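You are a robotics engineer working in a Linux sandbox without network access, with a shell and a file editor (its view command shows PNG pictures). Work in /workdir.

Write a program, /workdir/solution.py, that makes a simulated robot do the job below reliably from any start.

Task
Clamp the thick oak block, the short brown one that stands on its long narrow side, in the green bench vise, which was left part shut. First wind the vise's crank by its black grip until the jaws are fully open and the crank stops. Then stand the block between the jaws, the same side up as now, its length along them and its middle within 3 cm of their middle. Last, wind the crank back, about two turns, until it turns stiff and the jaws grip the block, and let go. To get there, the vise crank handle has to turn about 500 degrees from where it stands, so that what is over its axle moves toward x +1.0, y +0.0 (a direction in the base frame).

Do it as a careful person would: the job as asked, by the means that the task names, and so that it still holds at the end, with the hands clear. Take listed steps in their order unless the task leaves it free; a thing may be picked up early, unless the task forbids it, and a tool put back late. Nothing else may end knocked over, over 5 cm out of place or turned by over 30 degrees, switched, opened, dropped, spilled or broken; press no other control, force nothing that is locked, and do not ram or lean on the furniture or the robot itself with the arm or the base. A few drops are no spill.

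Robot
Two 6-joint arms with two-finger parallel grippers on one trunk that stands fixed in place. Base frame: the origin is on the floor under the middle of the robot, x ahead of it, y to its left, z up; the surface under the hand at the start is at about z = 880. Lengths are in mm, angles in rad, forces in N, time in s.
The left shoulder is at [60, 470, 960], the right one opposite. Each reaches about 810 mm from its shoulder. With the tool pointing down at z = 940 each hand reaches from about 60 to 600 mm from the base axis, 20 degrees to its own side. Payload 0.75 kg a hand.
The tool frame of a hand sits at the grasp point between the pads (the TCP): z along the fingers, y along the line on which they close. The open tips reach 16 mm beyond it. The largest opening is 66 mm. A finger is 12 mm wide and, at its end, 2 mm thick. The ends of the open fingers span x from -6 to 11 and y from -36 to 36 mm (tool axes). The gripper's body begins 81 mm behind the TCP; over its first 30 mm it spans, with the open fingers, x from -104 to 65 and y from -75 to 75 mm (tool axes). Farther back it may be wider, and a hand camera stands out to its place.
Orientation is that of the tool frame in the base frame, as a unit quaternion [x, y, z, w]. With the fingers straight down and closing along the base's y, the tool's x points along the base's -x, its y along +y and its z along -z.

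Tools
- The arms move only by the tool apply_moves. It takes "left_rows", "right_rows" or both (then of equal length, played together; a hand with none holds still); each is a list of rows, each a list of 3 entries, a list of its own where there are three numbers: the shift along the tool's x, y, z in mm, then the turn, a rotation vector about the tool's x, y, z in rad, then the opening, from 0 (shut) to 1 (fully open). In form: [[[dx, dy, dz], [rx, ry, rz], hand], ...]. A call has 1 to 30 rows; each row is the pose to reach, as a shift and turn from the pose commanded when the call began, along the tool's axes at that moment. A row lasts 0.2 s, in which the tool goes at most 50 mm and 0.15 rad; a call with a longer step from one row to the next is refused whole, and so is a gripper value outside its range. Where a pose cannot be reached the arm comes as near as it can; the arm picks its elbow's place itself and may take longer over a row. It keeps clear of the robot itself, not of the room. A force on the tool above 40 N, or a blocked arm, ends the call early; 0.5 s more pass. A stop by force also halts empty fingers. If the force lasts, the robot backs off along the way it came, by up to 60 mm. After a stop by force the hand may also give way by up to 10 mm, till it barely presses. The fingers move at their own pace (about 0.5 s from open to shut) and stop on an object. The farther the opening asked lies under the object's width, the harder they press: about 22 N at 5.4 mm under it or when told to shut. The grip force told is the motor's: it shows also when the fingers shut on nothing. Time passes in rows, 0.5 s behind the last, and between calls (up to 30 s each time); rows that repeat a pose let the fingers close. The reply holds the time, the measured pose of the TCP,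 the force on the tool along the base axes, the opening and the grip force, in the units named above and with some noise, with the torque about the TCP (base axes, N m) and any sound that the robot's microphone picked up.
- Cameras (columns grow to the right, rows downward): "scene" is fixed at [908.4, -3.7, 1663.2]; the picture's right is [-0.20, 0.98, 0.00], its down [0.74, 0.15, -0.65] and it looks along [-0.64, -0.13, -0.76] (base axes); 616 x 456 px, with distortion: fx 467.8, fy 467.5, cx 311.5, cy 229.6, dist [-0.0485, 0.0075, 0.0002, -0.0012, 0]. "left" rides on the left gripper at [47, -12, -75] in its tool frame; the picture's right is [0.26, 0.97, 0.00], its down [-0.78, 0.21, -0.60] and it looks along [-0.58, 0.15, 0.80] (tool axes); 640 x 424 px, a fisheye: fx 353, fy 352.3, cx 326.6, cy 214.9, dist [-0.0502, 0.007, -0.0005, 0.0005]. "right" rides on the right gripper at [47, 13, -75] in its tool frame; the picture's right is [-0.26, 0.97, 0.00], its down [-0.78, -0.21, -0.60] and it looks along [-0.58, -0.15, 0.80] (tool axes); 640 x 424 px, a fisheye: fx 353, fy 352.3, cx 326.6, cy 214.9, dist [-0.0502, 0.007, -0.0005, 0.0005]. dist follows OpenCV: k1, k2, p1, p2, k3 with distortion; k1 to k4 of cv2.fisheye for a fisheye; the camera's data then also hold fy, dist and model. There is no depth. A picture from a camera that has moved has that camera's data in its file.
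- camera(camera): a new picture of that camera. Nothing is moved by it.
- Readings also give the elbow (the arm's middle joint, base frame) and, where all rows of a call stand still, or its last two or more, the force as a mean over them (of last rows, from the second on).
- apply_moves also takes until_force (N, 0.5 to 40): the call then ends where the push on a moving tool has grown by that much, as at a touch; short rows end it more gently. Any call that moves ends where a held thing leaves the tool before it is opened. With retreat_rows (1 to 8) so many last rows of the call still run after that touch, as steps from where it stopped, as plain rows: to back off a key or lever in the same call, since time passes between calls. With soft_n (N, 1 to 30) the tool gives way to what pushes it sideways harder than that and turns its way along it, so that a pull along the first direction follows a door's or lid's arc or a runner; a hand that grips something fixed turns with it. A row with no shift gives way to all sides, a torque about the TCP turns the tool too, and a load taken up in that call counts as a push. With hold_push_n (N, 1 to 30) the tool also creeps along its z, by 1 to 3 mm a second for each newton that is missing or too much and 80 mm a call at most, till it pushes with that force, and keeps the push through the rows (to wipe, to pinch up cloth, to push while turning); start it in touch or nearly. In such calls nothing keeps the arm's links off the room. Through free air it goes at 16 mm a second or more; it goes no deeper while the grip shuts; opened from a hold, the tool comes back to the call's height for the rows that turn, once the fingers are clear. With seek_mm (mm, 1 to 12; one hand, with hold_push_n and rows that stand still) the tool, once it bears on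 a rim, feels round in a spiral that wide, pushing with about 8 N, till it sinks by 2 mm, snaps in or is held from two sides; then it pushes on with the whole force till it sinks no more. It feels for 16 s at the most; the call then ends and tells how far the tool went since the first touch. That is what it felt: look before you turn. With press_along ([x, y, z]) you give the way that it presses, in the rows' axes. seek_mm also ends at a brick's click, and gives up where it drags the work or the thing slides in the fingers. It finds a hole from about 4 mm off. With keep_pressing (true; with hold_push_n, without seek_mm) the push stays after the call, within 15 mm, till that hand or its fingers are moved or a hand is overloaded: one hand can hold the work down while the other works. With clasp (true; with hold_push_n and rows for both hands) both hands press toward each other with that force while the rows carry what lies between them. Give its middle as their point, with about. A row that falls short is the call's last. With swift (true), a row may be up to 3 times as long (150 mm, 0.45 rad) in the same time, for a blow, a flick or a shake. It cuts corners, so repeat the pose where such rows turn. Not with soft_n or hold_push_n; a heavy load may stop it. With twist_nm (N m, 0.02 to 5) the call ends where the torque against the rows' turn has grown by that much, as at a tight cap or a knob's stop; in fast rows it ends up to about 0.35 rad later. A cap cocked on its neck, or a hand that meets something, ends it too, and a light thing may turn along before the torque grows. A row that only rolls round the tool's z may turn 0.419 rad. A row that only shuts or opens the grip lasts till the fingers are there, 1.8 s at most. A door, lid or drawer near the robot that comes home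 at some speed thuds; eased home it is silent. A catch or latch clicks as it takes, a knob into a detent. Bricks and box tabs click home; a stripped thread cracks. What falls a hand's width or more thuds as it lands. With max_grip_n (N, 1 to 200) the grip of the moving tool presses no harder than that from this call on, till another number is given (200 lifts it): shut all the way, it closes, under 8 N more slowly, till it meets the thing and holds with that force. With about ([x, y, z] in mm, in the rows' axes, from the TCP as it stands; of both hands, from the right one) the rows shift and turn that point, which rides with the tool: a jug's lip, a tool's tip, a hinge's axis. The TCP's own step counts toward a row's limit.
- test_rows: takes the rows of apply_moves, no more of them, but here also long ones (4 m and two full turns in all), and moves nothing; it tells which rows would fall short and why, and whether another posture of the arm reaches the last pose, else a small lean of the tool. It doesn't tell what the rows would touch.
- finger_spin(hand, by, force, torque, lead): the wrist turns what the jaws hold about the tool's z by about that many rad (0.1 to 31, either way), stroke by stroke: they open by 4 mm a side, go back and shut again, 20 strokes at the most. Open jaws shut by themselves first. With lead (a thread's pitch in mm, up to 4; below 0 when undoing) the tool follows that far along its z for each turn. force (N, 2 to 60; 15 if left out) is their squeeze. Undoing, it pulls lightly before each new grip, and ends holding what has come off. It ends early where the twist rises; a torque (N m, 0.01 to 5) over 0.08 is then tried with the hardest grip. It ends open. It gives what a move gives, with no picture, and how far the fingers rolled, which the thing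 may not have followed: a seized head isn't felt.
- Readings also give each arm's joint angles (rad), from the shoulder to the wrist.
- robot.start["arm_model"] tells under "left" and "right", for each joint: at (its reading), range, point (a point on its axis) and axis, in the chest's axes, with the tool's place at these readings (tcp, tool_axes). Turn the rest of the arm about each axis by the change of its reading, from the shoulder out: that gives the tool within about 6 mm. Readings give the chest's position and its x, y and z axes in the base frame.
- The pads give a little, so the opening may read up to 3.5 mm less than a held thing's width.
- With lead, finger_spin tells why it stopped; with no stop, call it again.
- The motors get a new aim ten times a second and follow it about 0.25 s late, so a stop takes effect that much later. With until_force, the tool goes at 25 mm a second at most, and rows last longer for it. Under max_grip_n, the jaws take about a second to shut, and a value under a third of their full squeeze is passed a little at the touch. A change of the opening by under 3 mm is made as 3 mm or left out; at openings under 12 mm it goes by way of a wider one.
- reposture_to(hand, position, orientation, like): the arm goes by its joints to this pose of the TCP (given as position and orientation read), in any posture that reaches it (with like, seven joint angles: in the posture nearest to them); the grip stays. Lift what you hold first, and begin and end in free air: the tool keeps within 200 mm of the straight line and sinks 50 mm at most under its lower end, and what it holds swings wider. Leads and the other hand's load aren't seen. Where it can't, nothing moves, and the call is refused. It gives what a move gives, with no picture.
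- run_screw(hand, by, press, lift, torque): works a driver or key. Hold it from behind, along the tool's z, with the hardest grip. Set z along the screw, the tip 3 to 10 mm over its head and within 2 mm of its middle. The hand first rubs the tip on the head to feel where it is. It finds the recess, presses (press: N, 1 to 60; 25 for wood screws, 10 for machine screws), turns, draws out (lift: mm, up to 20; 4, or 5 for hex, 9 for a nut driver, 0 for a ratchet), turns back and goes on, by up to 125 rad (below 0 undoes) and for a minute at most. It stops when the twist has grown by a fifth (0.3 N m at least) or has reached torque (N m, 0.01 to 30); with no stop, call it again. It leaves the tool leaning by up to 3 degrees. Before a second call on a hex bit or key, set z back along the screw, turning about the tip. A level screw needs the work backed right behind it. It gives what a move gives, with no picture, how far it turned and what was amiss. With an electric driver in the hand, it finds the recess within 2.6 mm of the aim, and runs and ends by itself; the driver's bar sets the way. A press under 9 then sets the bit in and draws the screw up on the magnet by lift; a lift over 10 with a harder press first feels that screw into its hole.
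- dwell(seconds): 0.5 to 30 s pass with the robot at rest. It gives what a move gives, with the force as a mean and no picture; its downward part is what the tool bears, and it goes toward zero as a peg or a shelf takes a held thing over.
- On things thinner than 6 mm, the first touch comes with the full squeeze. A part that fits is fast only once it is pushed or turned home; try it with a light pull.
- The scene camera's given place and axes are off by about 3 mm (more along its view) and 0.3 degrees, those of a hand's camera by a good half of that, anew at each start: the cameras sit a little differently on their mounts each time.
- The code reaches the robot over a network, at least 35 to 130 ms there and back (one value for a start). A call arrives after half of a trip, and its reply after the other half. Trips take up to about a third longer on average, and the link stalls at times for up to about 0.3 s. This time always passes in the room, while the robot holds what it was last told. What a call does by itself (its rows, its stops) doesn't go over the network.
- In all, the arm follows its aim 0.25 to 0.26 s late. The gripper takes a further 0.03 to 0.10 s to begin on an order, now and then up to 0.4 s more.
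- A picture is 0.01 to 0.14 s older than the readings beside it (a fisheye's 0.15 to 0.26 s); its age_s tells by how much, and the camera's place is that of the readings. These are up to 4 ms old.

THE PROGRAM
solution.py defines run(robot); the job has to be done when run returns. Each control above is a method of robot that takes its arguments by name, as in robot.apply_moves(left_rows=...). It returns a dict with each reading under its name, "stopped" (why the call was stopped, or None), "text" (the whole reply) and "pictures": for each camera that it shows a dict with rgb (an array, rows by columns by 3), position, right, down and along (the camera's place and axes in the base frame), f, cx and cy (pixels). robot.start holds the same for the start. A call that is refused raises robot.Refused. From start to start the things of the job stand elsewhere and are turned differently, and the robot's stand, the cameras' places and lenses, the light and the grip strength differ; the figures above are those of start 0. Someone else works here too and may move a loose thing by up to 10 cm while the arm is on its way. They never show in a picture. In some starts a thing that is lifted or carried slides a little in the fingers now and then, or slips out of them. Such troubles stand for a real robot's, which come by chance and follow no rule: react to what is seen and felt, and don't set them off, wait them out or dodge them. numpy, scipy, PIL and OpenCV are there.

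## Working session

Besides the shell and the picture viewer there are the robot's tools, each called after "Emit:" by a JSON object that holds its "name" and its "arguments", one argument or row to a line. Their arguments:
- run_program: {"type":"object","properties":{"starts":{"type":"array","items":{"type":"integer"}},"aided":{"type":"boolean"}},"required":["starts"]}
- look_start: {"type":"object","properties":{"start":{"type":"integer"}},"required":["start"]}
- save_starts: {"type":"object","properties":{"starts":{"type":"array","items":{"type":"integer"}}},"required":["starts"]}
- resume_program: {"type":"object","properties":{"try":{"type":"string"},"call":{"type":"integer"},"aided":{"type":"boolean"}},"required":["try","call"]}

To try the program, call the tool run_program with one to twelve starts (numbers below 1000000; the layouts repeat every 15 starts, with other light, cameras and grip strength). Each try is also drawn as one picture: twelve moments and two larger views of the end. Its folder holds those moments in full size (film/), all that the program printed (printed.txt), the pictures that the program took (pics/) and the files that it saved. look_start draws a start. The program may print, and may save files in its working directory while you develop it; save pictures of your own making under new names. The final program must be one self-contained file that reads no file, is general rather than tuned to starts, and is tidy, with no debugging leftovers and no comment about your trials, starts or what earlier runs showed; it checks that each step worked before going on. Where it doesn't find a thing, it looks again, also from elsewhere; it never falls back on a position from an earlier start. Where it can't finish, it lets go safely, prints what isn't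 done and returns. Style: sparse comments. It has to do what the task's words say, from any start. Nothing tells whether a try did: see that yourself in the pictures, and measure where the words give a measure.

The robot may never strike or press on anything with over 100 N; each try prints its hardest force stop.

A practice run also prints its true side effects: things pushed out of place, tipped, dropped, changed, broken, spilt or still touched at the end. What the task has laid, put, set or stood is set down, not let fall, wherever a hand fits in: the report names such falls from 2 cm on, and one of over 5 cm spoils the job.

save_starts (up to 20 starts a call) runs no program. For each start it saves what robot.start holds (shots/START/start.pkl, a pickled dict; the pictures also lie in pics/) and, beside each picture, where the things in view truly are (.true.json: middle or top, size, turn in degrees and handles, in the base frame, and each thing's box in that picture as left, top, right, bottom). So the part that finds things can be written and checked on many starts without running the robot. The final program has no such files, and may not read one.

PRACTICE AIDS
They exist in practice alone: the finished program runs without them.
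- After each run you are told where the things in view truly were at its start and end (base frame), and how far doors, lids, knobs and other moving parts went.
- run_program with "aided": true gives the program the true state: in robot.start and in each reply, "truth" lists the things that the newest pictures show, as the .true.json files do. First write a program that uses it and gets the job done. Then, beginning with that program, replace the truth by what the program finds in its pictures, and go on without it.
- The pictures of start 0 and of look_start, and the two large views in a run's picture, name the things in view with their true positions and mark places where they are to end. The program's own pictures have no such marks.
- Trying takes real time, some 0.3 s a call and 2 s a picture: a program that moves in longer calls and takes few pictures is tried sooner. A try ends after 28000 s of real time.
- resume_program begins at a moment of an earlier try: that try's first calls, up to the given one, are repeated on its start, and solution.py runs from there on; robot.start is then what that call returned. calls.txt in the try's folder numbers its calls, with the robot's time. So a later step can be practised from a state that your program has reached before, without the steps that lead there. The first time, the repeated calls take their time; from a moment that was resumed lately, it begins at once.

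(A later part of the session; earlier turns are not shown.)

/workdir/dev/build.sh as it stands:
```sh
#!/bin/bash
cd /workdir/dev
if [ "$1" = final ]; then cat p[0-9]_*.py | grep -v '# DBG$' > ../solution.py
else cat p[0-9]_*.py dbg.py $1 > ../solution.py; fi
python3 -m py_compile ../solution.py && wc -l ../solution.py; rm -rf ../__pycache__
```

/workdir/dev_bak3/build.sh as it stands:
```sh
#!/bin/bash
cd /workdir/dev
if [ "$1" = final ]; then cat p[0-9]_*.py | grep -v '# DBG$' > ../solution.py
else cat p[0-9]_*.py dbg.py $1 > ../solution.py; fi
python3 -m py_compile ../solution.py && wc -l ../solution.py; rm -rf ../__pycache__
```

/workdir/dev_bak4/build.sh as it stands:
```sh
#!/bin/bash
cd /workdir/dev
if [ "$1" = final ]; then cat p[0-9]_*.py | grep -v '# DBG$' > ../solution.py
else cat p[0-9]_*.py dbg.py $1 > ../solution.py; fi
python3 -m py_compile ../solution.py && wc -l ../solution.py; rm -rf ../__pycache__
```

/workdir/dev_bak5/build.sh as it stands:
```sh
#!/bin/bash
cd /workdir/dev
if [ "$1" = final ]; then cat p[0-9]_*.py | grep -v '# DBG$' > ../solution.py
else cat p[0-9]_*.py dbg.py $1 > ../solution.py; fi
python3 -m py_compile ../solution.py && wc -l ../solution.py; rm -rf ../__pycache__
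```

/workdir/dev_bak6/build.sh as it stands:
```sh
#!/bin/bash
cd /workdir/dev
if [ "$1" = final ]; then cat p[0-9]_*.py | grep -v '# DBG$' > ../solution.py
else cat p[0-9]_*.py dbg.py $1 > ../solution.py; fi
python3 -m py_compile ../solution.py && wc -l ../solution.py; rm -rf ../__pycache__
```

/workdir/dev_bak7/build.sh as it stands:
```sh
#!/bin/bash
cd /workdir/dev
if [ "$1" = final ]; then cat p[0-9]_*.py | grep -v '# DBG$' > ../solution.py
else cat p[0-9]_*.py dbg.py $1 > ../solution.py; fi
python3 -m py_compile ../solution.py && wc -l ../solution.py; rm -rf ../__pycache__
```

```bash
cd /workdir/dev; cat p5_crank.py p8_job.py dbg.py
```

```text
# ---------------------------------------------------------------- the crank

STEP = rad(15)
TILTS = (20, 30, 40, 50, 60, 70, 80)
ROLLS = np.arange(-8, 9) * STEP


def on_grip(angle, tilt, roll, backed=False):
    """The tool on the crank's grip, or backed off along its fingers, in the vise's frame."""
    axes = rot([roll, 0, 0]) @ rot(UP * np.pi) @ leaning(tilt)
    back = backed * (27 + 20 * ramp(tilt, 50, 70))
    return Pose(crank_point(angle) + axes[:, 2] * (np.array([0, 3, 3]) - back), axes)


class Drift:
    """Maps true poses to readings, or back: the joints' errors shift the wrist and turn the hand about it."""

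    def __init__(self, before=ORIGIN, after=ORIGIN):
        self.turn, self.shift = after.R @ before.R.T, after(WRIST) - before(WRIST)

    def __call__(self, pose):
        axes = self.turn @ pose.R
        return Pose(pose(WRIST) + self.shift - axes @ WRIST, axes)


class Crank:
    """Winds in strokes: the grip is fixed to its bar, so the hand rolls with it and then takes hold anew."""

    def __init__(self, job):
        self.job, self.stance = job, None
        self.to_reading = self.to_truth = Drift()
        self.arm = min(job.arms, key=lambda arm: norm(arm.shoulder - job.vise([400, 0, 0])))
        self.surveys = {bend: self.survey(bend) for bend in (1, -1)}
        worst = {bend: min(max(self.strokes(bend, a * STEP, way), default=[-9])[0] for a in range(24) for way in (1, -1))
                 for bend in self.surveys}
        self.bend = 1 if worst[1] > worst[-1] - 0.15 else -1
        LOG("crank arm", self.arm.side, worst)  # DBG

    def comfort(self, angle, pose, bend):
        """Margin and posture for a pose in the vise's frame, with the crank at this angle."""
        arm, vise = self.arm, self.job.vise
        q = arm.solve(self.to_reading(vise * pose), bend)
        if arm.ease(q) < 0:
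            return -1.0, q
        bar = np.array([crank_point(angle, 158, r) for r in range(-60, 89, 15)] + [crank_point(angle, 162, 0)])
        room = min(arm.room(q, []) / 2 - 7, distance(pose(HAND_POINTS), [(BENCH_SHAPE, ORIGIN)]) - 10,
                   distance(pose(HAND_POINTS[4:]), [(vise_shape(angle)[6:-1], ORIGIN)]) - 5,
                   distance(bar, [(HAND_BODY[:-1], pose)]) - 8)
        return min(arm.ease(q), room / 50), q

    def survey(self, bend):
        """Margin and posture of holding the grip, by tilt, crank angle and roll."""
        ease = np.zeros((len(TILTS), 24, len(ROLLS)))
        postures = np.zeros(ease.shape + (6,))
        for t, a, r in np.ndindex(ease.shape):
            ease[t, a, r], postures[t, a, r] = self.comfort(a * STEP, on_grip(a * STEP, TILTS[t], ROLLS[r]), bend)
            if ease[t, a, r] > 0:
                backed = self.comfort(a * STEP, on_grip(a * STEP, TILTS[t], ROLLS[r], backed=True), bend)[0]
                ease[t, a, r] = min(ease[t, a, r], backed + 0.04)
        return ease, postures

    def strokes(self, bend, angle, way, wanted=8 * STEP):
        """Yields the merit, stance (tilt and first roll) and length of each stroke that can follow."""
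        ease, postures = self.surveys[bend]
        first = int(np.round(angle / STEP))
        for t, r in np.ndindex(len(TILTS), len(ROLLS)):
            last = t, first % 24, r
            least, elbow = ease[last], 1.8
            for n in range(1, min(8, r if way > 0 else len(ROLLS) - 1 - r) + 1):
                here = t, (first + way * n) % 24, r - way * n
                least, elbow = min(least, ease[here]), min(elbow, postures[here][2])
                if least < 0.06 or np.abs(postures[here] - postures[last]).max() > 0.7:
                    break
                last, length = here, n * STEP + way * (first * STEP - angle)
                merit = 1.5 * min(length / wanted, 1) + 3 * min(least, 0.3) + 7 * min(least, 0.16) + 0.8 * elbow
                merit -= abs(TILTS[t] - 52) / 150 + ROLLS[r] ** 4 / 60
                yield merit, (TILTS[t], ROLLS[r] + first * STEP - angle), length

    def plan(self, way, wanted, avoid, firm):
        """The best next stroke, unlike the stances to avoid. For a firm push a pad stands square to it."""
        options = []
        for merit, (tilt, roll), length in self.strokes(self.bend, self.job.angle, way, wanted):
            merit -= sum(abs(tilt - t) < 15 and abs(roll - r) < 1.5 * STEP for t, r in avoid)
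            options.append((merit - 0.8 * firm * np.sin(roll + self.job.angle) ** 2, (tilt, roll), length))
        if not options:
            raise Unfinished("the hand cannot follow the crank any further")
        return max(options)[1:]

    def sight(self):
        """Finds the crank in the hand's own picture, which also tells the arm's error."""
        job, arm, view = self.job, self.arm, self.job.look(self.arm.side)

        def fitted(pose, angle, shift, tilt, crank):
            S = merged(freedoms(pose, [shift] * 3, [tilt] * 3, arm.pose.p), freedoms(pose, crank=crank))
            return search(view, vise_shape, pose, angle, S, [(BENCH_SHAPE + IN_JAWS * job.loaded, pose)])

        expected, fits = arm.pose * self.to_truth(arm.pose).inv() * job.vise, []
        for pose, shift, least in (expected, 7, 0.46), (expected, 14, 0.43), (job.vise, 10, 0.33):
            body = fitted(pose, job.angle, shift, 3, 8).pose
            turn = max(rad(np.arange(-180, 180, 2)), key=lambda t: crank_support(view, body, job.angle + t) - 1.5 * abs(t))
            fits.append(fitted(body, job.angle + turn, 3, 1.5, 2))
            fit = max(fits, key=lambda fit: fit.score)
            DBG_SIGHT(job, arm, view, fit, crank_support(view, fit.pose, fit.angle))  # DBG
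            crank = crank_support(view, fit.pose, fit.angle)
            if fit.count > 60 and crank > 6 and fit.match + min(crank, 20) / 150 > least:
                true, job.angle = job.vise * fit.pose.inv() * arm.pose, fit.angle
                self.to_reading, self.to_truth = Drift(true, arm.pose), Drift(arm.pose, true)
                return True
        return False

    def command(self, pose):
        return self.to_reading(self.job.vise * pose)

    def passable(self, path, margin=0.0):
        margins, postures = zip(*(self.comfort(self.job.angle, pose, self.bend) for pose in path))
        return min(margins) > margin and np.abs(np.diff(postures, axis=0)).max() < 0.7

    def standoff(self, stance):
        """A pose well clear of the crank from which the hand can go straight to the grip."""
        near = on_grip(self.job.angle, *stance, backed=True)
        finger, margin = -near.R[:, 2], min(self.comfort(self.job.angle, near, self.bend)[0] - 0.02, 0)
        options = (near.shifted(far * unit(way)) for far in (85, 60, 40, 25)
                   for way in (finger, finger + UP, finger + EYE[0], UP + EYE[0] / 2, UP))
        return next((pose for pose in options
                     if self.passable([near, *line(near, pose, 15.0)], margin) and self.passable([pose, pose], 0.12)), near)

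    def leave(self):
        if self.stance is not None:
            stance, self.stance = self.stance, None
            self.arm.fingers(1.0)
            for pose in on_grip(self.job.angle, *stance, backed=True), self.standoff(stance):
                self.arm.reach(self.command(pose), 8, stops=1)

    def approach(self, stance):
        """Brings the open hand up to the grip and makes sure of where the grip is."""
        job, arm, before = self.job, self.arm, self.job.angle
        path = [on_grip(job.angle, *s, backed=True) for s in np.linspace(self.stance or stance, stance, 16)]
        if self.stance is not None and self.passable(path):
            went = arm.through([self.command(pose) for pose in path], 15.0)
        else:
            self.leave()
            there = arm.travel(arm.solve(self.command(self.standoff(stance)), self.bend), job.obstacles(arm))
            if not there or not self.sight() or abs(job.angle - before) > STEP:
                return False
            went = arm.reach(self.command(on_grip(job.angle, *stance, backed=True)), 5)
        if went:
            self.stance = stance
        elif self.stance is not None:
            self.stance = min((self.stance, stance), key=lambda s: arm.pose.gap(self.command(on_grip(before, *s)))[1])
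        return went and self.sight() and abs(job.angle - before) < 2 * STEP

    def take(self, stance):
        arm = self.arm
        if self.approach(stance):
            ready, hold = (self.command(on_grip(self.job.angle, *stance, backed)) for backed in (True, False))
            LOG("  ready off", (arm.pose.p - ready.p) @ ready.R)  # DBG
            if arm.reach(ready, 13, 12.0) and arm.reach(hold, 2.5, 12.0) and arm.fingers(0.0) and 13 < arm.width < 25:
                LOG("  take", np.degrees(self.job.angle), stance[0], np.degrees(stance[1]), "off", arm.pose.p - hold.p, arm.q)  # DBG
                return True
        LOG("  TAKE FAILED", stance, self.arm.width)  # DBG
        self.leave()
        return False

    def hand(self):
        return self.job.vise.inv() * self.to_truth(self.arm.pose)

    def stroke(self, way, length, firm):
        """Turns the held crank and lets go. A firm stroke feels its way; True if the crank then stands."""
        job, arm, first, held = self.job, self.arm, self.job.angle, self.hand()

        def turned(by):
            turn = rot([-way * by, 0, 0])
            return self.command(Pose(UP * AXLE_Z - turn @ UP * AXLE_Z - [way * by * LEAD, 0, 0], turn) * held)

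        def ahead(by):
            return unit(turned(by + 0.01).p - turned(by).p)

        sent, done, lift, miss, stands = 0.0, 0.0, 0.0, np.zeros(3), False
        while (done if firm else sent) < length and not stands and arm.width > 12:
            start, sent = sent, sent + rad(3) if firm else min(sent + rad(20), length)
            if firm:
                near = min(sent, done + rad(6))
                poses = line(arm.aim, turned(near).shifted(miss + ahead(done) * CRANK_R * (sent - near)), 10.0)
            else:
                rows = max(5, int(np.abs(arm.near(turned(sent)) - arm.near(turned(start))).max() / 0.08))
                poses = [turned(by).shifted(miss + lift * UP) for by in np.linspace(start, sent, rows + 1)[1:]]
            went = arm.play(poses + poses[-1:])
            step = wrap(way * swing(held.p - UP * AXLE_Z, self.hand().p - UP * AXLE_Z, -EYE[0]) - done)
            done += step
            miss = 0.7 * (arm.pose.p - turned(done).p)
            lift = 0.0 if firm else np.clip(lift + 0.8 * (turned(sent).p - turned(done).p)[2], -8, 32)
            LOG("    sent %.0f done %.1f lead %.1f" % tuple(np.degrees([first + way * sent, first + way * done, sent - done])), "push %.0f F %.0f" % (-arm.force @ ahead(done), norm(arm.force)), arm.force, arm.width, arm.pose.p - arm.aim.p, lift, miss, DBG_TRUE("vise crank handle", "now"))  # DBG
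            stiff = firm and step < rad(1.5) and norm(arm.force) > 33
            stands = not went or stiff or sent - done > rad(28)
        job.angle = first + way * done
        self.stance = self.stance[0], self.stance[1] - way * done
        arm.play(line(arm.aim, turned(done).shifted(miss + lift / 2 * UP), 10.0))
        arm.fingers(1.0)
        return stands

    def wind(self, way, due, doubt):
        """Winds until the crank stands against the hand: at the angle due, or thrice within doubt short of it."""
        job, avoid, stood, times = self.job, [], np.inf, 0
        for _ in range(45):
            left = way * (due - job.angle)
            if left < -np.pi / 2 or len(avoid) > 7:
                break
            firm = left < rad(50)
            wanted = max(left, 0) + rad(25) if firm else min(left - rad(25), 8 * STEP)
            stance, length = self.plan(way, wanted, avoid, firm)
            if not self.take(stance):
                avoid.append(stance)
            elif not self.stroke(way, length if firm else min(length, wanted), firm):
                avoid = []
            else:
                self.arm.reach(self.command(on_grip(job.angle, *self.stance, backed=True)), 6)
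                self.sight()
                if abs(job.angle - stood) > rad(3):
                    avoid, stood, times = [], job.angle, 0
                avoid, times = avoid + [stance], times + 1
                if firm and way * (due - job.angle) < (doubt if times > 2 else 0):
                    self.leave()
                    return True
        self.leave()
        return False


# ---------------------------------------------------------------- the job

CLUTTER = [slab(-1500, 70, 1500, 0, 90)]
CLAMPED = (50 - BLOCK[1]) / LEAD


class Job:
    def __init__(self, robot):
        self.robot = robot
        self.arms = [Arm(robot, "left"), Arm(robot, "right")]
        self.angle, self.loaded = rad(500), False
        self.vise = self.crank = None
        self.handler = Handler(self)

    def look(self, camera):
        reply = self.robot.camera(camera=camera)
        DBG_KEEP(self, reply, camera)  # DBG
        return View(reply["pictures"][camera], camera)

    def blockers(self, camera, vise=True):
        solids = [solid for arm in self.arms if arm.side != camera for solid in arm.solids()]
        return solids + ([(vise_shape(self.angle), self.vise)] if vise else [])

    def obstacles(self, arm, clutter=True):
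        others = [solid for other in self.arms if other is not arm for solid in other.solids()]
        if self.vise is None:
            return [([slab(200, 1500, 1500, BENCH - 45, BENCH + 170)], ORIGIN)] + others
        return [(BENCH_SHAPE + (CLUTTER + IN_JAWS) * clutter + vise_shape(self.angle), self.vise)] + others

    def align(self, view, hiding=()):
        """Corrects a camera's place so that it shows the vise where it is taken to be."""
        shift, tilt = (3.0, 0.2) if view.camera == "scene" else (9.0, 2.5)
        S = merged(freedoms(self.vise, [shift] * 3, [tilt] * 3, view.pose.p), freedoms(self.vise, [3] * 3, crank=4))
        blockers = [*self.blockers(view.camera, vise=False), *hiding, (BENCH_SHAPE, self.vise)]
        fit = search(view, vise_shape, self.vise, self.angle, S, blockers)
        DBG_ALIGN(self, view, fit, blockers)  # DBG
        if fit.match < 0.24 or fit.count < 40:
            return False
        view.pose = self.vise * fit.pose.inv() * view.pose
        return True

    def park(self, other=None):
        for arm in self.arms:
            q = arm.solve(Pose(arm.shoulder + [220, 0, 220], leaning(0)))
            if arm is not other and np.abs(arm.q - q).max() > 0.15:
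                arm.travel(q, self.obstacles(arm))

    def views(self, places):
        """Yields the scene's picture, and then hand cameras' pictures of the places from high above."""
        self.park()
        yield self.look("scene")
        for place in places:
            arm = min(self.arms, key=lambda arm: norm(arm.shoulder - place))
            x, y, _ = place - arm.shoulder
            axes = rot(UP * np.arctan2(y, x)) @ leaning(0)
            pose = arm.drawn_in(Pose(place - axes @ arm.mount([0, 0, 430]), axes), 0.9)
            self.park(other=arm)
            if arm.travel(arm.solve(pose), self.obstacles(arm)):
                yield self.look(arm.side)

    def locate_vise(self):
        first, best = View(self.robot.start["pictures"]["scene"], "scene"), None
        for view in chain([first], self.views(grid((450,), (-250, 150, -550, 450), BENCH))):
            fit = find_vise(view, self.angle, self.blockers(view.camera, vise=False))
            if fit is not None and fit.match > 0.3 and (best is None or fit.score > best.score):
                best = fit
            LOG("vise", view.camera, fit and (fit.pose.p, np.degrees(fit.pose.yaw), fit.score, fit.match, fit.count))  # DBG
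            if best is not None and best.score > (45 if view is first else 28):
                self.vise = upright(*best.pose.p[:2], BENCH, best.pose.yaw)
                return
        raise Unfinished("the vise was not found")

    def locate_block(self, tried):
        """The likeliest pose of the block; each failed try there counts against it. Once handled, it may lie."""
        last, found = self.handler.left_at, []
        if last is None:
            places = sorted(self.vise(grid((-60,), (-230, 230, -420, 420))), key=lambda p: norm(p - self.vise.p))
            rests, area = [STANDING], (self.vise.p, 700)
        else:
            places = grid(last[0] + np.array([0, -90]), last[1] + np.array([-60, 60]), BENCH)
            rests, area = [STANDING, LYING], (last, 270)
        for view in self.views(p for p in places if p[0] > 300):
            if view.camera != "scene":
                self.align(view)
            for rest in rests:
                fits = find_block(view, self.vise, self.blockers(view.camera), rest, *area)
                DBG_CANDS(self, view, fits)  # DBG
                for fit in fits:
                    block = upright(*fit.pose.p[:2], BENCH, (fit.pose * rest.inv()).yaw) * rest
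                    found.append((fit.cover - 0.4 * sum(norm(block.p - other.p) < 22 for other in tried), block))
            if any(merit > 1.4 for merit, _ in found):
                break
        merit, block = max(found, key=lambda item: item[0], default=(0, None))
        if merit < 0.4:
            raise Unfinished("the block was not found where a hand can take it")
        return block

    def standing(self, cameras):
        """Whether the block is seen upright in the middle of the jaws, by these cameras or else from above."""
        seat = self.vise * in_vise(np.pi / 2)
        for view in chain(map(self.look, cameras), self.views([self.vise.p])):
            if self.align(view, [(block_shape(), seat)]):
                fit = search(view, block_shape, seat, 0.0, freedoms(seat, (15, 5, 3), (1, 1.5, 2)), self.blockers(view.camera))
                LOG("standing", view.camera, fit.match, fit.count, seat.inv()(fit.pose.p))  # DBG
                if fit.match > 0.34 and fit.count > 25:
                    return all(np.abs(seat.inv()(fit.pose.p)) < [25, 10, 9])
        return False

    def load(self):
        """Stands the block in the open vise."""
        handler, tried, tippings = self.handler, [], 0
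        for _ in range(12):
            block = self.locate_block(tried)
            if block.R[2, 2] < 0.5:
                tippings += 1
                if tippings > 4:
                    raise Unfinished("the block has fallen over and could not be stood up again")
                handled = handler.tip_up(block)
            elif handled := handler.pick(block):
                handler.place()
                self.loaded = self.standing(handler.cameras)
                if self.loaded:
                    return
            tried += [] if handled else [block]
        raise Unfinished("the block does not stand in the vise")

    def wind(self, way, due, doubt, trouble):
        self.park(other=self.crank.arm)
        if not self.crank.wind(way, due, doubt):
            raise Unfinished(trouble)
        LOG("WOUND", np.degrees(self.angle))  # DBG

    def run(self):
        self.locate_vise()
        self.crank = Crank(self)
        self.wind(-1, rad(3), rad(8), "the crank is not at its open stop")
        self.load()
        self.wind(1, CLAMPED + rad(10), rad(25), "the crank did not turn stiff on the block")
        if not self.standing([self.crank.arm.side]):
            raise Unfinished("the pictures do not show the block in the middle of the jaws")

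    def finish(self):
        self.handler.put_back()
        if self.crank is not None:
            self.crank.leave()
        self.park()


def run(robot):
    job = Job(robot)
    try:
        job.run()
    except (Unfinished, robot.Refused) as trouble:
        print("Not done:", trouble)
    else:
        print("The block is clamped in the vise.")
    with suppress(robot.Refused):
        job.finish()
import pickle, os
np.set_printoptions(precision=1,suppress=True,linewidth=200)
import sys
def LOG(*a):
    f=sys.stdout if 'dv' in sys.modules else open('log.txt','a')
    print(*[round(float(x),2) if isinstance(x,(float,np.floating)) else x for x in a],file=f); f.flush()
_N=[0]; TRUTH={}
def DBG_KEEP(job,reply,camera):
    _N[0]+=1; TRUTH.clear(); TRUTH.update({t['name']:t for t in reply.get('truth',[])})
    arms={a.side:(a.pose.p,a.pose.R,a.q,a.width) for a in job.arms}
    pickle.dump(dict(reply={k:v for k,v in reply.items() if k!='arm_model'},arms=arms,angle=job.angle,vise=None if job.vise is None else (job.vise.p,job.vise.R)),open('k%03d_%s.pkl'%(_N[0],camera),'wb'))
def DBG_DRAW(view,items,tag=''):
    im=np.ascontiguousarray(view.rgb[...,::-1])
    for parts,pose,*bl in items:
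        e=outline(parts,pose,view,bl[0] if bl else ()); xy=view.project(pose(e.P))
        for p,kd in zip(xy,e.kind):
            if np.abs(p).max()<2000: cv2.circle(im,tuple(p.round().astype(int)),1,[(255,255,0),(0,0,255),(0,255,255),(255,0,0)][kd],-1)
    cv2.imwrite('o%03d_%s%s.jpg'%(_N[0],view.camera,tag),im)
def DBG_SIGHT(job,arm,view,fit,grip):
    g=crank_point(fit.angle); h=TRUTH.get('vise crank handle')
    LOG('  sight',_N[0],'m %.2f n %d grip %.2f'%(fit.match,fit.count,grip),'ang %.1f (was %.1f)'%(np.degrees(fit.angle),np.degrees(job.angle)),'true',h and h['now'],'err',fit.pose(g)-job.vise(g),np.degrees(rotvec(fit.pose.R@job.vise.R.T)))
    DBG_DRAW(view,[(vise_shape(fit.angle),fit.pose,[(BENCH_SHAPE+IN_JAWS*job.loaded,fit.pose)])])
def RESUME(robot,start):
    s=pickle.load(open('/workdir/shots/%d/start.pkl'%start,'rb'))
    if 'arm_model' in robot.start and 'pictures' in robot.start and len(robot.start['pictures'])==3 and robot.start['clock']<0.5: return Job(robot)
    now=robot.apply_moves(left_rows=[[[0,0,0],[0,0,0],1.0]]) if 'left_position' not in robot.start else robot.start
    keep=robot.start
    robot.start=s
    job=Job(robot)
    for a in job.arms: a.read(now); a.aim=a.pose; a.opening=1.0 if a.width>60 else 0.0
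    return job
_REC=[]
def DBG_REPLY(arm,reply):
    _REC.append(dict(side=arm.side,aim=(arm.aim.p,arm.aim.R),qa=arm.solve(arm.aim,np.sign(arm.q[4])),q=arm.q,pose=(arm.pose.p,arm.pose.R),f=arm.force,t=reply[arm.side+'_torque'],stopped=reply['stopped'],w=arm.width,clock=reply['clock']))
    pickle.dump(_REC,open('rec.pkl','wb'))
    TRUTH.update({t['name']:t for t in reply.get('truth',[])})
    if reply['stopped'] or 'short' in reply['text']: LOG(arm.side,'REPLY',[l[:220] for l in reply['text'].split('\n') if ('short' in l or 'stop' in l) and not l.startswith('stops so')])
    for l in reply['text'].split('\n'):
        if 'sound' in l or 'heard' in l: LOG('SOUND',l[:200])
def DBG_TRUE(name,key): return TRUTH.get(name,{}).get(key)
_O=[]
def DBG_OPT(*a):
    if a: _O.append(a); return
    for o in sorted(_O,reverse=True)[:1]: LOG('plan merit,side,tilt,turn,lean,share,ease,gap',*o)
    _O.clear()
def DBG_BLOCK(job,view,fit):
    bl=job.blockers(view.camera)
    LOG('  block',_N[0],view.camera,'s %.1f m %.2f c %.2f n %d'%(fit.score,fit.match,fit.cover,fit.count),'wood %.2f'%woodiness(view,fit.pose,bl),fit.pose.p,np.degrees(rotvec(fit.pose.R)),'true',DBG_TRUE('oak corner block','centre'),DBG_TRUE('oak corner block','yaw'))
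    DBG_DRAW(view,[(block_shape(),fit.pose,bl)])
def DBG_ALIGN(job,view,fit,bl):
    LOG('  align',_N[0],view.camera,'m %.2f n %d ang %.0f'%(fit.match,fit.count,np.degrees(fit.angle)),fit.pose.p-job.vise.p,np.degrees(rotvec(fit.pose.R@job.vise.R.T)))
    DBG_DRAW(view,[(vise_shape(fit.angle),fit.pose,bl)])
def TRUE_VISE():
    h=TRUTH.get('vise crank handle')
    if h is None: return None
    u=unit(-np.array(h['axis'],float)); o=np.array(h['pivot'])-(90-LEAD*rad(h['now']))*u
    return upright(o[0],o[1],880,np.arctan2(u[1],u[0]))
def DBG_HELD(job,view,fit,before):
    rel=job.vise.inv()*fit.pose; V=TRUE_VISE(); c=DBG_TRUE('oak corner block','centre')
    r=rel.R@rot(-UP*np.sign(rel.yaw)*np.pi/2)
    LOG('  held',_N[0],view.camera,'m %.2f c %.2f n %d w %.2f'%(fit.match,fit.cover,fit.count,woodiness(view,fit.pose,job.blockers(view.camera))),'rel',rel.p,np.degrees(rotvec(r)),'true',V and c and V.inv()(c),DBG_TRUE('oak corner block','yaw'),'sd',norm(job.vise.R.T@fit.spread[3:6]),np.degrees(norm(job.vise.R.T@fit.spread[:3])),'moved',fit.pose.p-before.p)
    DBG_DRAW(view,[(vise_shape(job.angle),job.vise,[(block_shape(),fit.pose)]+job.blockers(view.camera,False)),(block_shape(),fit.pose,job.blockers(view.camera))])
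def DBG_CANDS(job,view,fits):
    fits=sorted(fits,key=lambda f:-f.cover)
    for f in fits[:3]: LOG('  cand',_N[0],view.camera,'c %.2f m %.2f n %d'%(f.cover,f.match,f.count),f.pose.p,np.degrees(f.pose.yaw),'true',DBG_TRUE('oak corner block','centre'))
    DBG_DRAW(view,[(block_shape(),f.pose) for f in fits[:1]])
def DBG_BEST(fits):
    c=DBG_TRUE('oak corner block','centre')
    return next(f for f in fits if c is None or norm(f.pose.p-c)<25).pose
def DBG_TIP(tag,arm):
    b=TRUTH.get('oak corner block',{}); LOG(' ',tag,arm.pose(FINGERTIPS),'lead',arm.aim.p-arm.pose.p,'F',arm.force,'block',b.get('centre'),b.get('yaw'),b.get('tilt'))
def SYNC(job):
    for a in job.arms: a.reposture(a.solve(a.pose.shifted(10*UP),np.sign(a.q[4])))
```

```bash
cd /workdir/dev; cat p6_block.py
```

```text
# ---------------------------------------------------------------- the block

OVER_JAWS = JAW_Z - SLIDE_Z
HOVER = OVER_JAWS + 28
Carry = namedtuple("Carry", "arm grip turn lean share")
FINGERTIPS = np.array([2.5, 0, 16])


def on_block(turn, tilt):
    """The tool on the block: the fingertips will stay above the jaws, a low camera behind the block's end."""
    return upright(0, 0, 0, turn) * Pose([-6 * ramp(tilt, 35, 50), 0, BLOCK[2] / 2 - 7], leaning(tilt))


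def on_edge(along, lean, tilt, spin):
    """The shut fingertips on the lying block, just inside the edge over its foot."""
    axes = rot([-rad(lean), 0, 0]) @ leaning(tilt) @ rot(UP * spin)
    return LYING.inv() * Pose([along, BLOCK[2] / 2 - 9, BLOCK[1]] - axes @ FINGERTIPS, axes)


def in_vise(turn, lean=0.0, above=0.0):
    """The block over its seat. Higher up it may lean toward the arm, which gains reach."""
    foot = Pose(UP * (SLIDE_Z + above), rot([0, rad(lean) * ramp(above, 25, OVER_JAWS + 10), 0]))
    return foot * upright(0, 0, BLOCK[2] / 2, turn)


def way_over(arm, start, hover, share):
    """The tool's stops from the bench to over the vise; it rises, level, over the given share of the way."""
    turn = rot(max(share, 0) * rotvec(hover.R @ start.R.T)[2] * UP)
    via = Pose(hover.p + (1 - share) * (start.p - hover.p) * [1, 1, 0], turn @ start.R)
    elbow = min(0.8, arm.solve(hover)[2])
    return [arm.drawn_in(start.shifted(30 * UP), elbow), arm.drawn_in(via, elbow), hover]


class Handler:
    """Takes the block to the vise with one hand, while the other hand's camera watches it go in."""

    def __init__(self, job):
        self.job = job
        self.carry = self.arm = self.grip = self.left_at = None
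        self.trail, self.cameras = [], ["scene"]

    def plan(self, block):
        """The easiest hold and way over for a block that stands there; None if there is none."""
        job, holds = self.job, []
        vise = [(vise_shape(job.angle), job.vise)]
        for arm, side, tilt, turn, lean in product(job.arms, (0, np.pi), range(-70, 71, 5), (np.pi / 2, -np.pi / 2),
                                                   (0, 5, -5, 10, -10)):
            grip, hover = on_block(side, tilt), job.vise * in_vise(turn, lean, HOVER)
            ends = [pose * grip for pose in (block, hover.shifted(15 * UP), job.vise * in_vise(turn))]
            ease = min(arm.ease(arm.solve(pose)) for pose in ends)
            if ease > 0.02:
                room = min(arm.room(arm.solve(ends[0]), [*vise, (BENCH_SHAPE, job.vise)]),
                           distance(ends[2](HAND_POINTS[4:]), vise) + 5)
                cost = abs(tilt) / 500 + 0.1 * (tilt < 0) + abs(lean) / 200 + block.gap(hover)[1] / 10
                if room > 10:
                    holds.append((min(room, 30) / 150 - cost, ease, Carry(arm, grip, turn, lean, 0)))
        options = []
        for merit, ease, carry in sorted(holds, key=lambda hold: -hold[0] - min(hold[1], 0.4))[:25]:
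            arm, grip = carry.arm, carry.grip
            body = np.vstack([grip.inv()(BLOCK_POINTS), HAND_POINTS])
            for share in (-0.15, 0, 0.2, 0.4, 0.6):
                stops = way_over(arm, block * grip, job.vise * in_vise(carry.turn, carry.lean, HOVER) * grip, share)
                postures = [arm.solve(pose) for pose in (block * grip, *stops)]
                path = legs(postures, 0.08)
                least = min(ease, *map(arm.ease, path))
                poses = [arm.at(q) for q in (postures[0], *path)]
                gaps = np.array([distance(pose(body), vise) for pose in poses])
                gone = norm(np.array([pose.p for pose in poses]) - poses[0].p)
                gap = min(gaps[gone > 45].min(), 25) if gaps.min() > min(20, gaps[0] - 3) else 0
                tilt = max(np.arccos(min(1, (pose * grip.inv()).R[2, 2])) for pose in poses)
                if least > 0.02 and gap > 10 and tilt < 0.45:
                    options.append((merit + min(least, 0.4) + gap / 100 - abs(share) / 50, carry._replace(share=share)))
                    DBG_OPT(options[-1][0], arm.side, np.degrees(np.arccos(-grip.R[2, 2])), carry.turn, carry.lean, share, least, gap, np.degrees(tilt))  # DBG
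        DBG_OPT()  # DBG
        return max(options, key=lambda option: option[0])[1] if options else None

    def sight(self, camera, block, shift, least):
        """The block in a new picture, near a guess; None if it is not there."""
        view, blockers = self.job.look(camera), self.job.blockers(camera)
        fit = max((search(view, block_shape, block, 0.0, loose(view, block, s, s / 2), blockers) for s in (shift, 2 * shift)),
                  key=lambda fit: fit.score)
        DBG_BLOCK(self.job, view, fit)  # DBG
        there = fit.count > 30 and fit.cover + 2 * fit.match > least and woodiness(view, fit.pose, blockers) > 0.7
        return fit.pose if there else None

    def viewpoint(self, arm, block, grip):
        """A posture like that of the hold from which the hand's camera has all of the block in view."""
        hold, options, things = block * grip, [], self.job.obstacles(arm)
        for far, pitch, yaw in product((230, 200, 270), (0, -15, 15, -30, 30, 45), (0, -10, 10, -20, 20)):
            axes = rot(UP * rad(yaw)) @ hold.R @ rot([0, rad(pitch), 0])
            ray = axes @ arm.mount.R @ unit(np.array([0, -0.25, 1]))
            q = arm.solve(arm.drawn_in(Pose(block.p - far * ray - axes @ arm.mount.p, axes), 0.6))
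            if arm.ease(q) > 0.05:
                cost = (abs(pitch) + abs(yaw)) / 5 + abs(norm(arm.at(q)(arm.mount.p) - block.p) - 230) / 10
                shown = arm.shows(q, block(BLOCK_POINTS * [1.3, 1.8, 1.2]))
                options.append((min(arm.room(q, things), 55) + 50 * shown - cost, tuple(q)))
                DBG_OPT(options[-1][0], "view", far, pitch, yaw, shown, arm.room(q, things), q)  # DBG
        DBG_OPT()  # DBG
        return np.array(max(options)[1]) if options else None

    def survey(self, arm, block, grip):
        """The block as the hand's camera sees it from some way off; None if it is not there."""
        for _ in range(2):
            if block is None or not arm.travel(self.viewpoint(arm, block, grip), self.job.obstacles(arm)):
                return None
            block = self.sight(arm.side, block, 14, 1.75)
            if block is not None and arm.shows(arm.q, block(BLOCK_POINTS)) > 0.9:
                break
        return block

    def close_in(self, arm, block, grip):
        """Brings the open hand to just over its hold. The block as seen from there; None if it is not."""
        self.job.park(other=arm)
        seen = self.survey(arm, block, grip)
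        if seen is None:
            return None
        things = self.job.obstacles(arm, clutter=False) + [(block_shape(), seen)]
        if not arm.travel(arm.solve(arm.drawn_in((seen * grip).shifted(65 * UP), 0.55)), things):
            return None
        across = unit(cross(seen.R[:, 0], UP))
        for _ in range(3):
            arm.reach(arm.drawn_in((seen * grip).shifted(33 * UP), 0.33), 3, 15.0, stops=2)
            near = self.sight(arm.side, seen, 4, 0.7)
            if near is None or norm(near.p - seen.p) > 25:
                self.withdraw(arm, 1.0)
                return None
            # From so near only the top is in view, which tells the sideways error but not height or length.
            aside, turn = (near.p - seen.p) @ across, Pose(near.p, near.R @ seen.R.T).yaw
            seen = Pose(seen.p + aside * across, rot(UP * turn) @ seen.R)
            if abs(aside) < 4:
                break
        return seen

    def pick(self, block):
        """Takes hold of the standing block. False if that did not work."""
        carry = self.plan(block)
        seen = carry and self.close_in(carry.arm, block, carry.grip)
        if seen is None:
            return False
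        arm, hold = carry.arm, seen * carry.grip
        if arm.reach(hold.shifted(14 * UP), 6, 10.0) and arm.reach(hold, 3.5, 10.0):
            LOG("grasp off", arm.pose.p - hold.p, seen.p, arm.q, "lead", arm.aim.p - arm.pose.p)  # DBG
            self.carry, self.arm, self.grip = carry, arm, seen.inv() * arm.pose
            if abs(arm.pose.p[2] - hold.p[2]) < 6.5 and arm.fingers(0.0) and self.holding():
                self.trail = [arm.pose]
                return True
        LOG("PICK FAILED", arm.width)  # DBG
        self.left_at = seen.p
        self.withdraw(arm, 1.0)
        return False

    def plan_tipping(self, block):
        """The arm and the place of its fingertips for tipping the lying block up; None if there is none."""
        job, options, out = self.job, [], -block.R[:, 2]
        for arm, along, lean, tilt, spin in product(job.arms, range(-48, 49, 16), (15, 20, 25, 30),
                                                   range(-60, 61, 10), (0, np.pi)):
            grip = on_edge(along, lean, tilt, spin)
            poses = [(block * grip).shifted(a * out + b * UP) for a, b in ((0, 0), (40, -20), (60, 10))]
            ease = arm.ease_along(poses)
            if ease > 0.08:
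                room = min(min(arm.room(arm.solve(pose), [(vise_shape(job.angle), job.vise)]),
                               pose(HAND_POINTS[4:])[:, 2].min() - BENCH) for pose in poses)
                if room > 5:
                    cost = abs(lean - 25) / 100 + abs(tilt) / 400 + abs(along) / 600
                    options.append((min(ease, 0.25) + min(room, 25) / 100 - cost, arm, grip))
                    DBG_OPT(options[-1][0], arm.side, along, lean, tilt, np.degrees(spin), ease, room)  # DBG
        DBG_OPT()  # DBG
        return max(options, key=lambda option: option[0])[1:] if options else None

    def tip_up(self, block):
        """Stands the fallen block on its foot again, which faces where it fell: presses that edge and draws it out."""
        if (self.left_at - block.p) @ block.R[:, 2] > 0:
            block = Pose(block.p, rot(UP * np.pi) @ block.R)
        plan = self.plan_tipping(block)
        seen = plan and self.close_in(plan[0], block, plan[1])
        if seen is None:
            return False
        (arm, grip), out = plan, -block.R[:, 2]
        self.left_at = block.p + 80 * out
        if arm.fingers(0.0) and arm.reach((seen * grip).shifted(12 * UP), 2, 10.0, stops=1):
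            free, went = arm.aim, True
            while went and arm.force[2] < 28 and arm.aim.p[2] > free.p[2] - 45 and arm.pose.p[2] > BENCH + 25:
                before = arm.pose.p[2]
                went = arm.through([arm.aim.shifted(-7 * UP)])
                free = arm.aim if before - arm.pose.p[2] > 3 else free
            DBG_TIP("down", arm); self.job.look(arm.side)  # DBG
            start = arm.pose
            for _ in range(8):
                went = went and (arm.pose.p - start.p) @ out < 30 and arm.through([arm.aim.shifted(9 * out)])
                if went: DBG_TIP("draw", arm)  # DBG
            arm.through([arm.aim.shifted(15 * out + max(free.p[2] - arm.aim.p[2], 0) * UP)], 10.0)
            DBG_TIP("off", arm)  # DBG
        self.withdraw(arm, 0.0, (45, 90))
        DBG_TIP("end", arm)  # DBG
        return True

    def withdraw(self, arm, opening, heights=(30, 60)):
        """Opens the hand and lifts it clear of the block."""
        start, self.trail = arm.pose, []
        arm.fingers(opening)
        arm.through([arm.aim.shifted(max(start.p[2] - arm.aim.p[2], 0) * UP)], 10.0)
        for height in heights:
            arm.reach(arm.drawn_in(start.shifted(height * UP), np.clip(arm.q[2] - 0.1, 0.3, 0.6)), 8, 12.0, stops=3)
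        arm.fingers(1.0)

    def holding(self):
        return abs(self.arm.width - BLOCK[1] + 1) < 5

    def held(self):
        return self.arm.pose * self.grip.inv()

    def target(self, above):
        return self.job.vise * in_vise(self.carry.turn, self.carry.lean, above)

    def post(self):
        """Brings the other hand's camera to where it looks along the jaws."""
        job, options = self.job, []
        watcher = next(arm for arm in job.arms if arm is not self.arm)
        centre = job.vise([0, 0, JAW_Z + 5])
        worker = [solid for above in (0, HOVER)
                  for solid in self.arm.solids(self.arm.solve(self.target(above) * self.grip))]
        for bearing, rise, far, roll in product(range(0, 360, 15), (15, 30), (270, 330), range(-180, 180, 30)):
            ray = -job.vise.R @ rot(UP * rad(bearing)) @ rot([0, -rad(rise), 0]) @ EYE[0]
            right = unit(cross(ray, UP))
            axes = np.column_stack([right, cross(ray, right), ray]) @ rot(UP * rad(roll)) @ rot([-0.15, 0, 0])
            eye = Pose(centre - far * ray, axes)
            q = watcher.solve(eye * watcher.mount.inv())
            if watcher.ease(q) > 0.15 and q[2] > 0.9:
                rays = unit(self.target(30)(BLOCK_POINTS[::5]) - eye.p)
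                hidden = np.mean([cast(shape, at.inv()(eye.p), rays @ at.R).min(0) < far - 90 for shape, at in worker])
                askew = abs(abs(np.cos(rad(bearing))) - 0.4)
                options.append((-askew - 4 * hidden - far / 600 - np.abs(q - watcher.q).sum() / 20, tuple(q)))
        things = job.obstacles(watcher)
        free = (np.array(q) for _, q in sorted(options, reverse=True) if watcher.room(np.array(q), things + worker) > 60)
        posted = any(watcher.travel(q, things) for q in islice(free, 3))
        self.cameras = [watcher.side] * posted + ["scene"]
        LOG("post", posted, watcher.pose.p, watcher.q)  # DBG

    def locate(self, block, spread):
        """The block's pose against the vise, both seen in the same pictures; None if no camera shows it."""
        job, found = self.job, None
        for camera in self.cameras:
            view, blockers = job.look(camera), job.blockers(camera)
            if job.align(view, [(block_shape(), block)]):
                fit = search(view, block_shape, block, 0.0, spread, blockers)
                DBG_HELD(job, view, fit, block)  # DBG
                if fit.match > 0.3 and fit.count > 15 and woodiness(view, fit.pose, blockers) > 0.6:
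                    found, block, spread = fit.pose, fit.pose, fit.spread
        return found

    def measure(self, doubt):
        """Corrects the hold by what the cameras show, for the arm's error and for a slide in the fingers."""
        for size in (doubt, 2.5 * doubt):
            block = self.held()
            block = self.locate(block, freedoms(block, size * np.array([6, 4, 5]), size * np.array([2, 4, 2]), self.arm.pose.p))
            if block is not None:
                self.grip = block.inv() * self.arm.pose
                return True
        return False

    def move(self, above, within, stops=3):
        return self.arm.reach(self.target(above) * self.grip, within, 12.0, stops=stops) and self.holding()

    def dangling(self):
        """Whether the holding hand's picture shows wood between the fingertips but none higher up on the pad."""
        view = self.job.look(self.arm.side)
        view.pose = self.arm.mount
        redness = cv2.blur(view.rgb[..., 0].astype(np.float32) - view.rgb[..., 2], (5, 5))
        pad = [(6, -np.sign(view.pose.p[1]) * BLOCK[1] / 2, z) for z in range(-16, 5)]
        pad, tips = (view.lookup(redness, view.project(p)).max() for p in (pad, grid((11, 14), range(-12, 13, 4), 22)))
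        LOG("dangling", tips > max(3 * pad, 20), pad, tips)  # DBG
        return tips > max(3 * pad, 20)

    def bring(self):
        """Lifts the block and carries it to over the jaws. False if it slides to the fingertips or out."""
        arm, misleading = self.arm, self.dangling()
        if arm.q[2] < 0.78:
            arm.fold(0.85)
            LOG("fold", arm.q, arm.pose.p - self.trail[0].p, arm.force)  # DBG
        for stop in way_over(arm, self.trail[0], self.target(HOVER) * self.grip, self.carry.share):
            arrived = self.holding() and arm.reach(stop, 6, 20.0, straight=False, stops=5)
            LOG("carry", arm.pose.p - stop.p, arm.aim.p - arm.pose.p, arm.q, arm.force, arm.width, DBG_TRUE("oak corner block", "centre"))  # DBG
            if not (arrived and self.holding()) or (not misleading and self.dangling()):
                return False
            self.trail.append(stop)
        return True

    def line_up(self, above, doubt):
        for _ in range(6):
            if not self.measure(doubt):
                return False
            off, doubt = (self.held()(BLOCK_POINTS) - self.target(above)(BLOCK_POINTS)) @ self.job.vise.R, 1.0
            LOG("over", above, np.abs(off).max(0))  # DBG
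            if (np.abs(off) < [3.2, 8, 6]).all():
                return True
            self.move(above, 1.5)
            if not self.holding():
                return False
        return np.abs(off[:, 0]).max() < 5

    def lower(self):
        """Lets the block down until it bears, and takes the push off again."""
        arm, free, still = self.arm, self.arm.aim, 0
        while still < 2 or arm.aim.p[2] > arm.pose.p[2] - 7:
            before = arm.pose.p[2]
            if not arm.through([arm.aim.shifted(-5 * UP)]) or not self.holding() or before < BENCH + 50:
                return
            free, still = (arm.aim, 0) if before - arm.pose.p[2] > 1.5 else (free, still + 1)
            LOG("lower", self.held().p - self.target(0).p, arm.aim.p - arm.pose.p, arm.force, DBG_TRUE("oak corner block", "centre"))  # DBG
        arm.through([free.shifted(min(arm.pose.p[2] + 6 - free.p[2], 0) * UP)], 5.0)

    def insert(self):
        """Lines the block up with the jaws and brings it in between them."""
        return (self.line_up(HOVER, 2.0) and self.move(OVER_JAWS + 9, 2) and self.line_up(OVER_JAWS + 9, 1.0)
                and self.move(OVER_JAWS - 4, 3, stops=1) and self.move(38, 3, stops=1))

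    def set_down(self):
        """Stands the block on the slide between the jaws and lets go; keeps hold if it is not seated."""
        for above in (25, 15, 5):
            if not self.move(above, 3, stops=1) or (above == 25 and not self.measure(1.0)):
                return False
            LOG("down", above, self.held().p - self.target(above).p, self.arm.aim.p - self.arm.pose.p, self.arm.force, DBG_TRUE("oak corner block", "centre"))  # DBG
        self.lower()
        self.measure(1.0)
        LOG("seated", self.held().p - self.target(0).p)  # DBG
        if not self.holding() or (np.abs(self.job.vise.inv()(self.held().p) - in_vise(0).p) > [8, 18, 10]).any():
            return False
        self.left_at = self.held().p
        self.withdraw(self.arm, 0.8)
        return True

    def place(self):
        """Stands the held block in the vise and lets go. If that fails, it goes back on the bench."""
        self.post()
        if self.bring():
            for _ in range(3):
                if self.insert() and self.set_down():
                    return
                LOG("INSERT FAILED", self.arm.width)  # DBG
                if not self.holding():
                    break
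                self.move(HOVER, 5)
        self.put_back()

    def put_back(self):
        if not self.trail:
            return
        arm = self.arm
        LOG("PUT BACK", arm.width)  # DBG
        for stop in self.trail[:0:-1] + [arm.drawn_in(self.trail[0].shifted(20 * UP), 0.35)]:
            if self.holding():
                arm.reach(stop, 5, 15.0, straight=False, stops=3)
        if self.holding():
            self.lower()
        self.left_at = self.held().p
        self.withdraw(arm, 1.0)
```

```bash
cd /workdir/dev; cp -r /workdir/dev /workdir/dev_bak8 2>/dev/null; ./build.sh
```

```text
1588 ../solution.py
```

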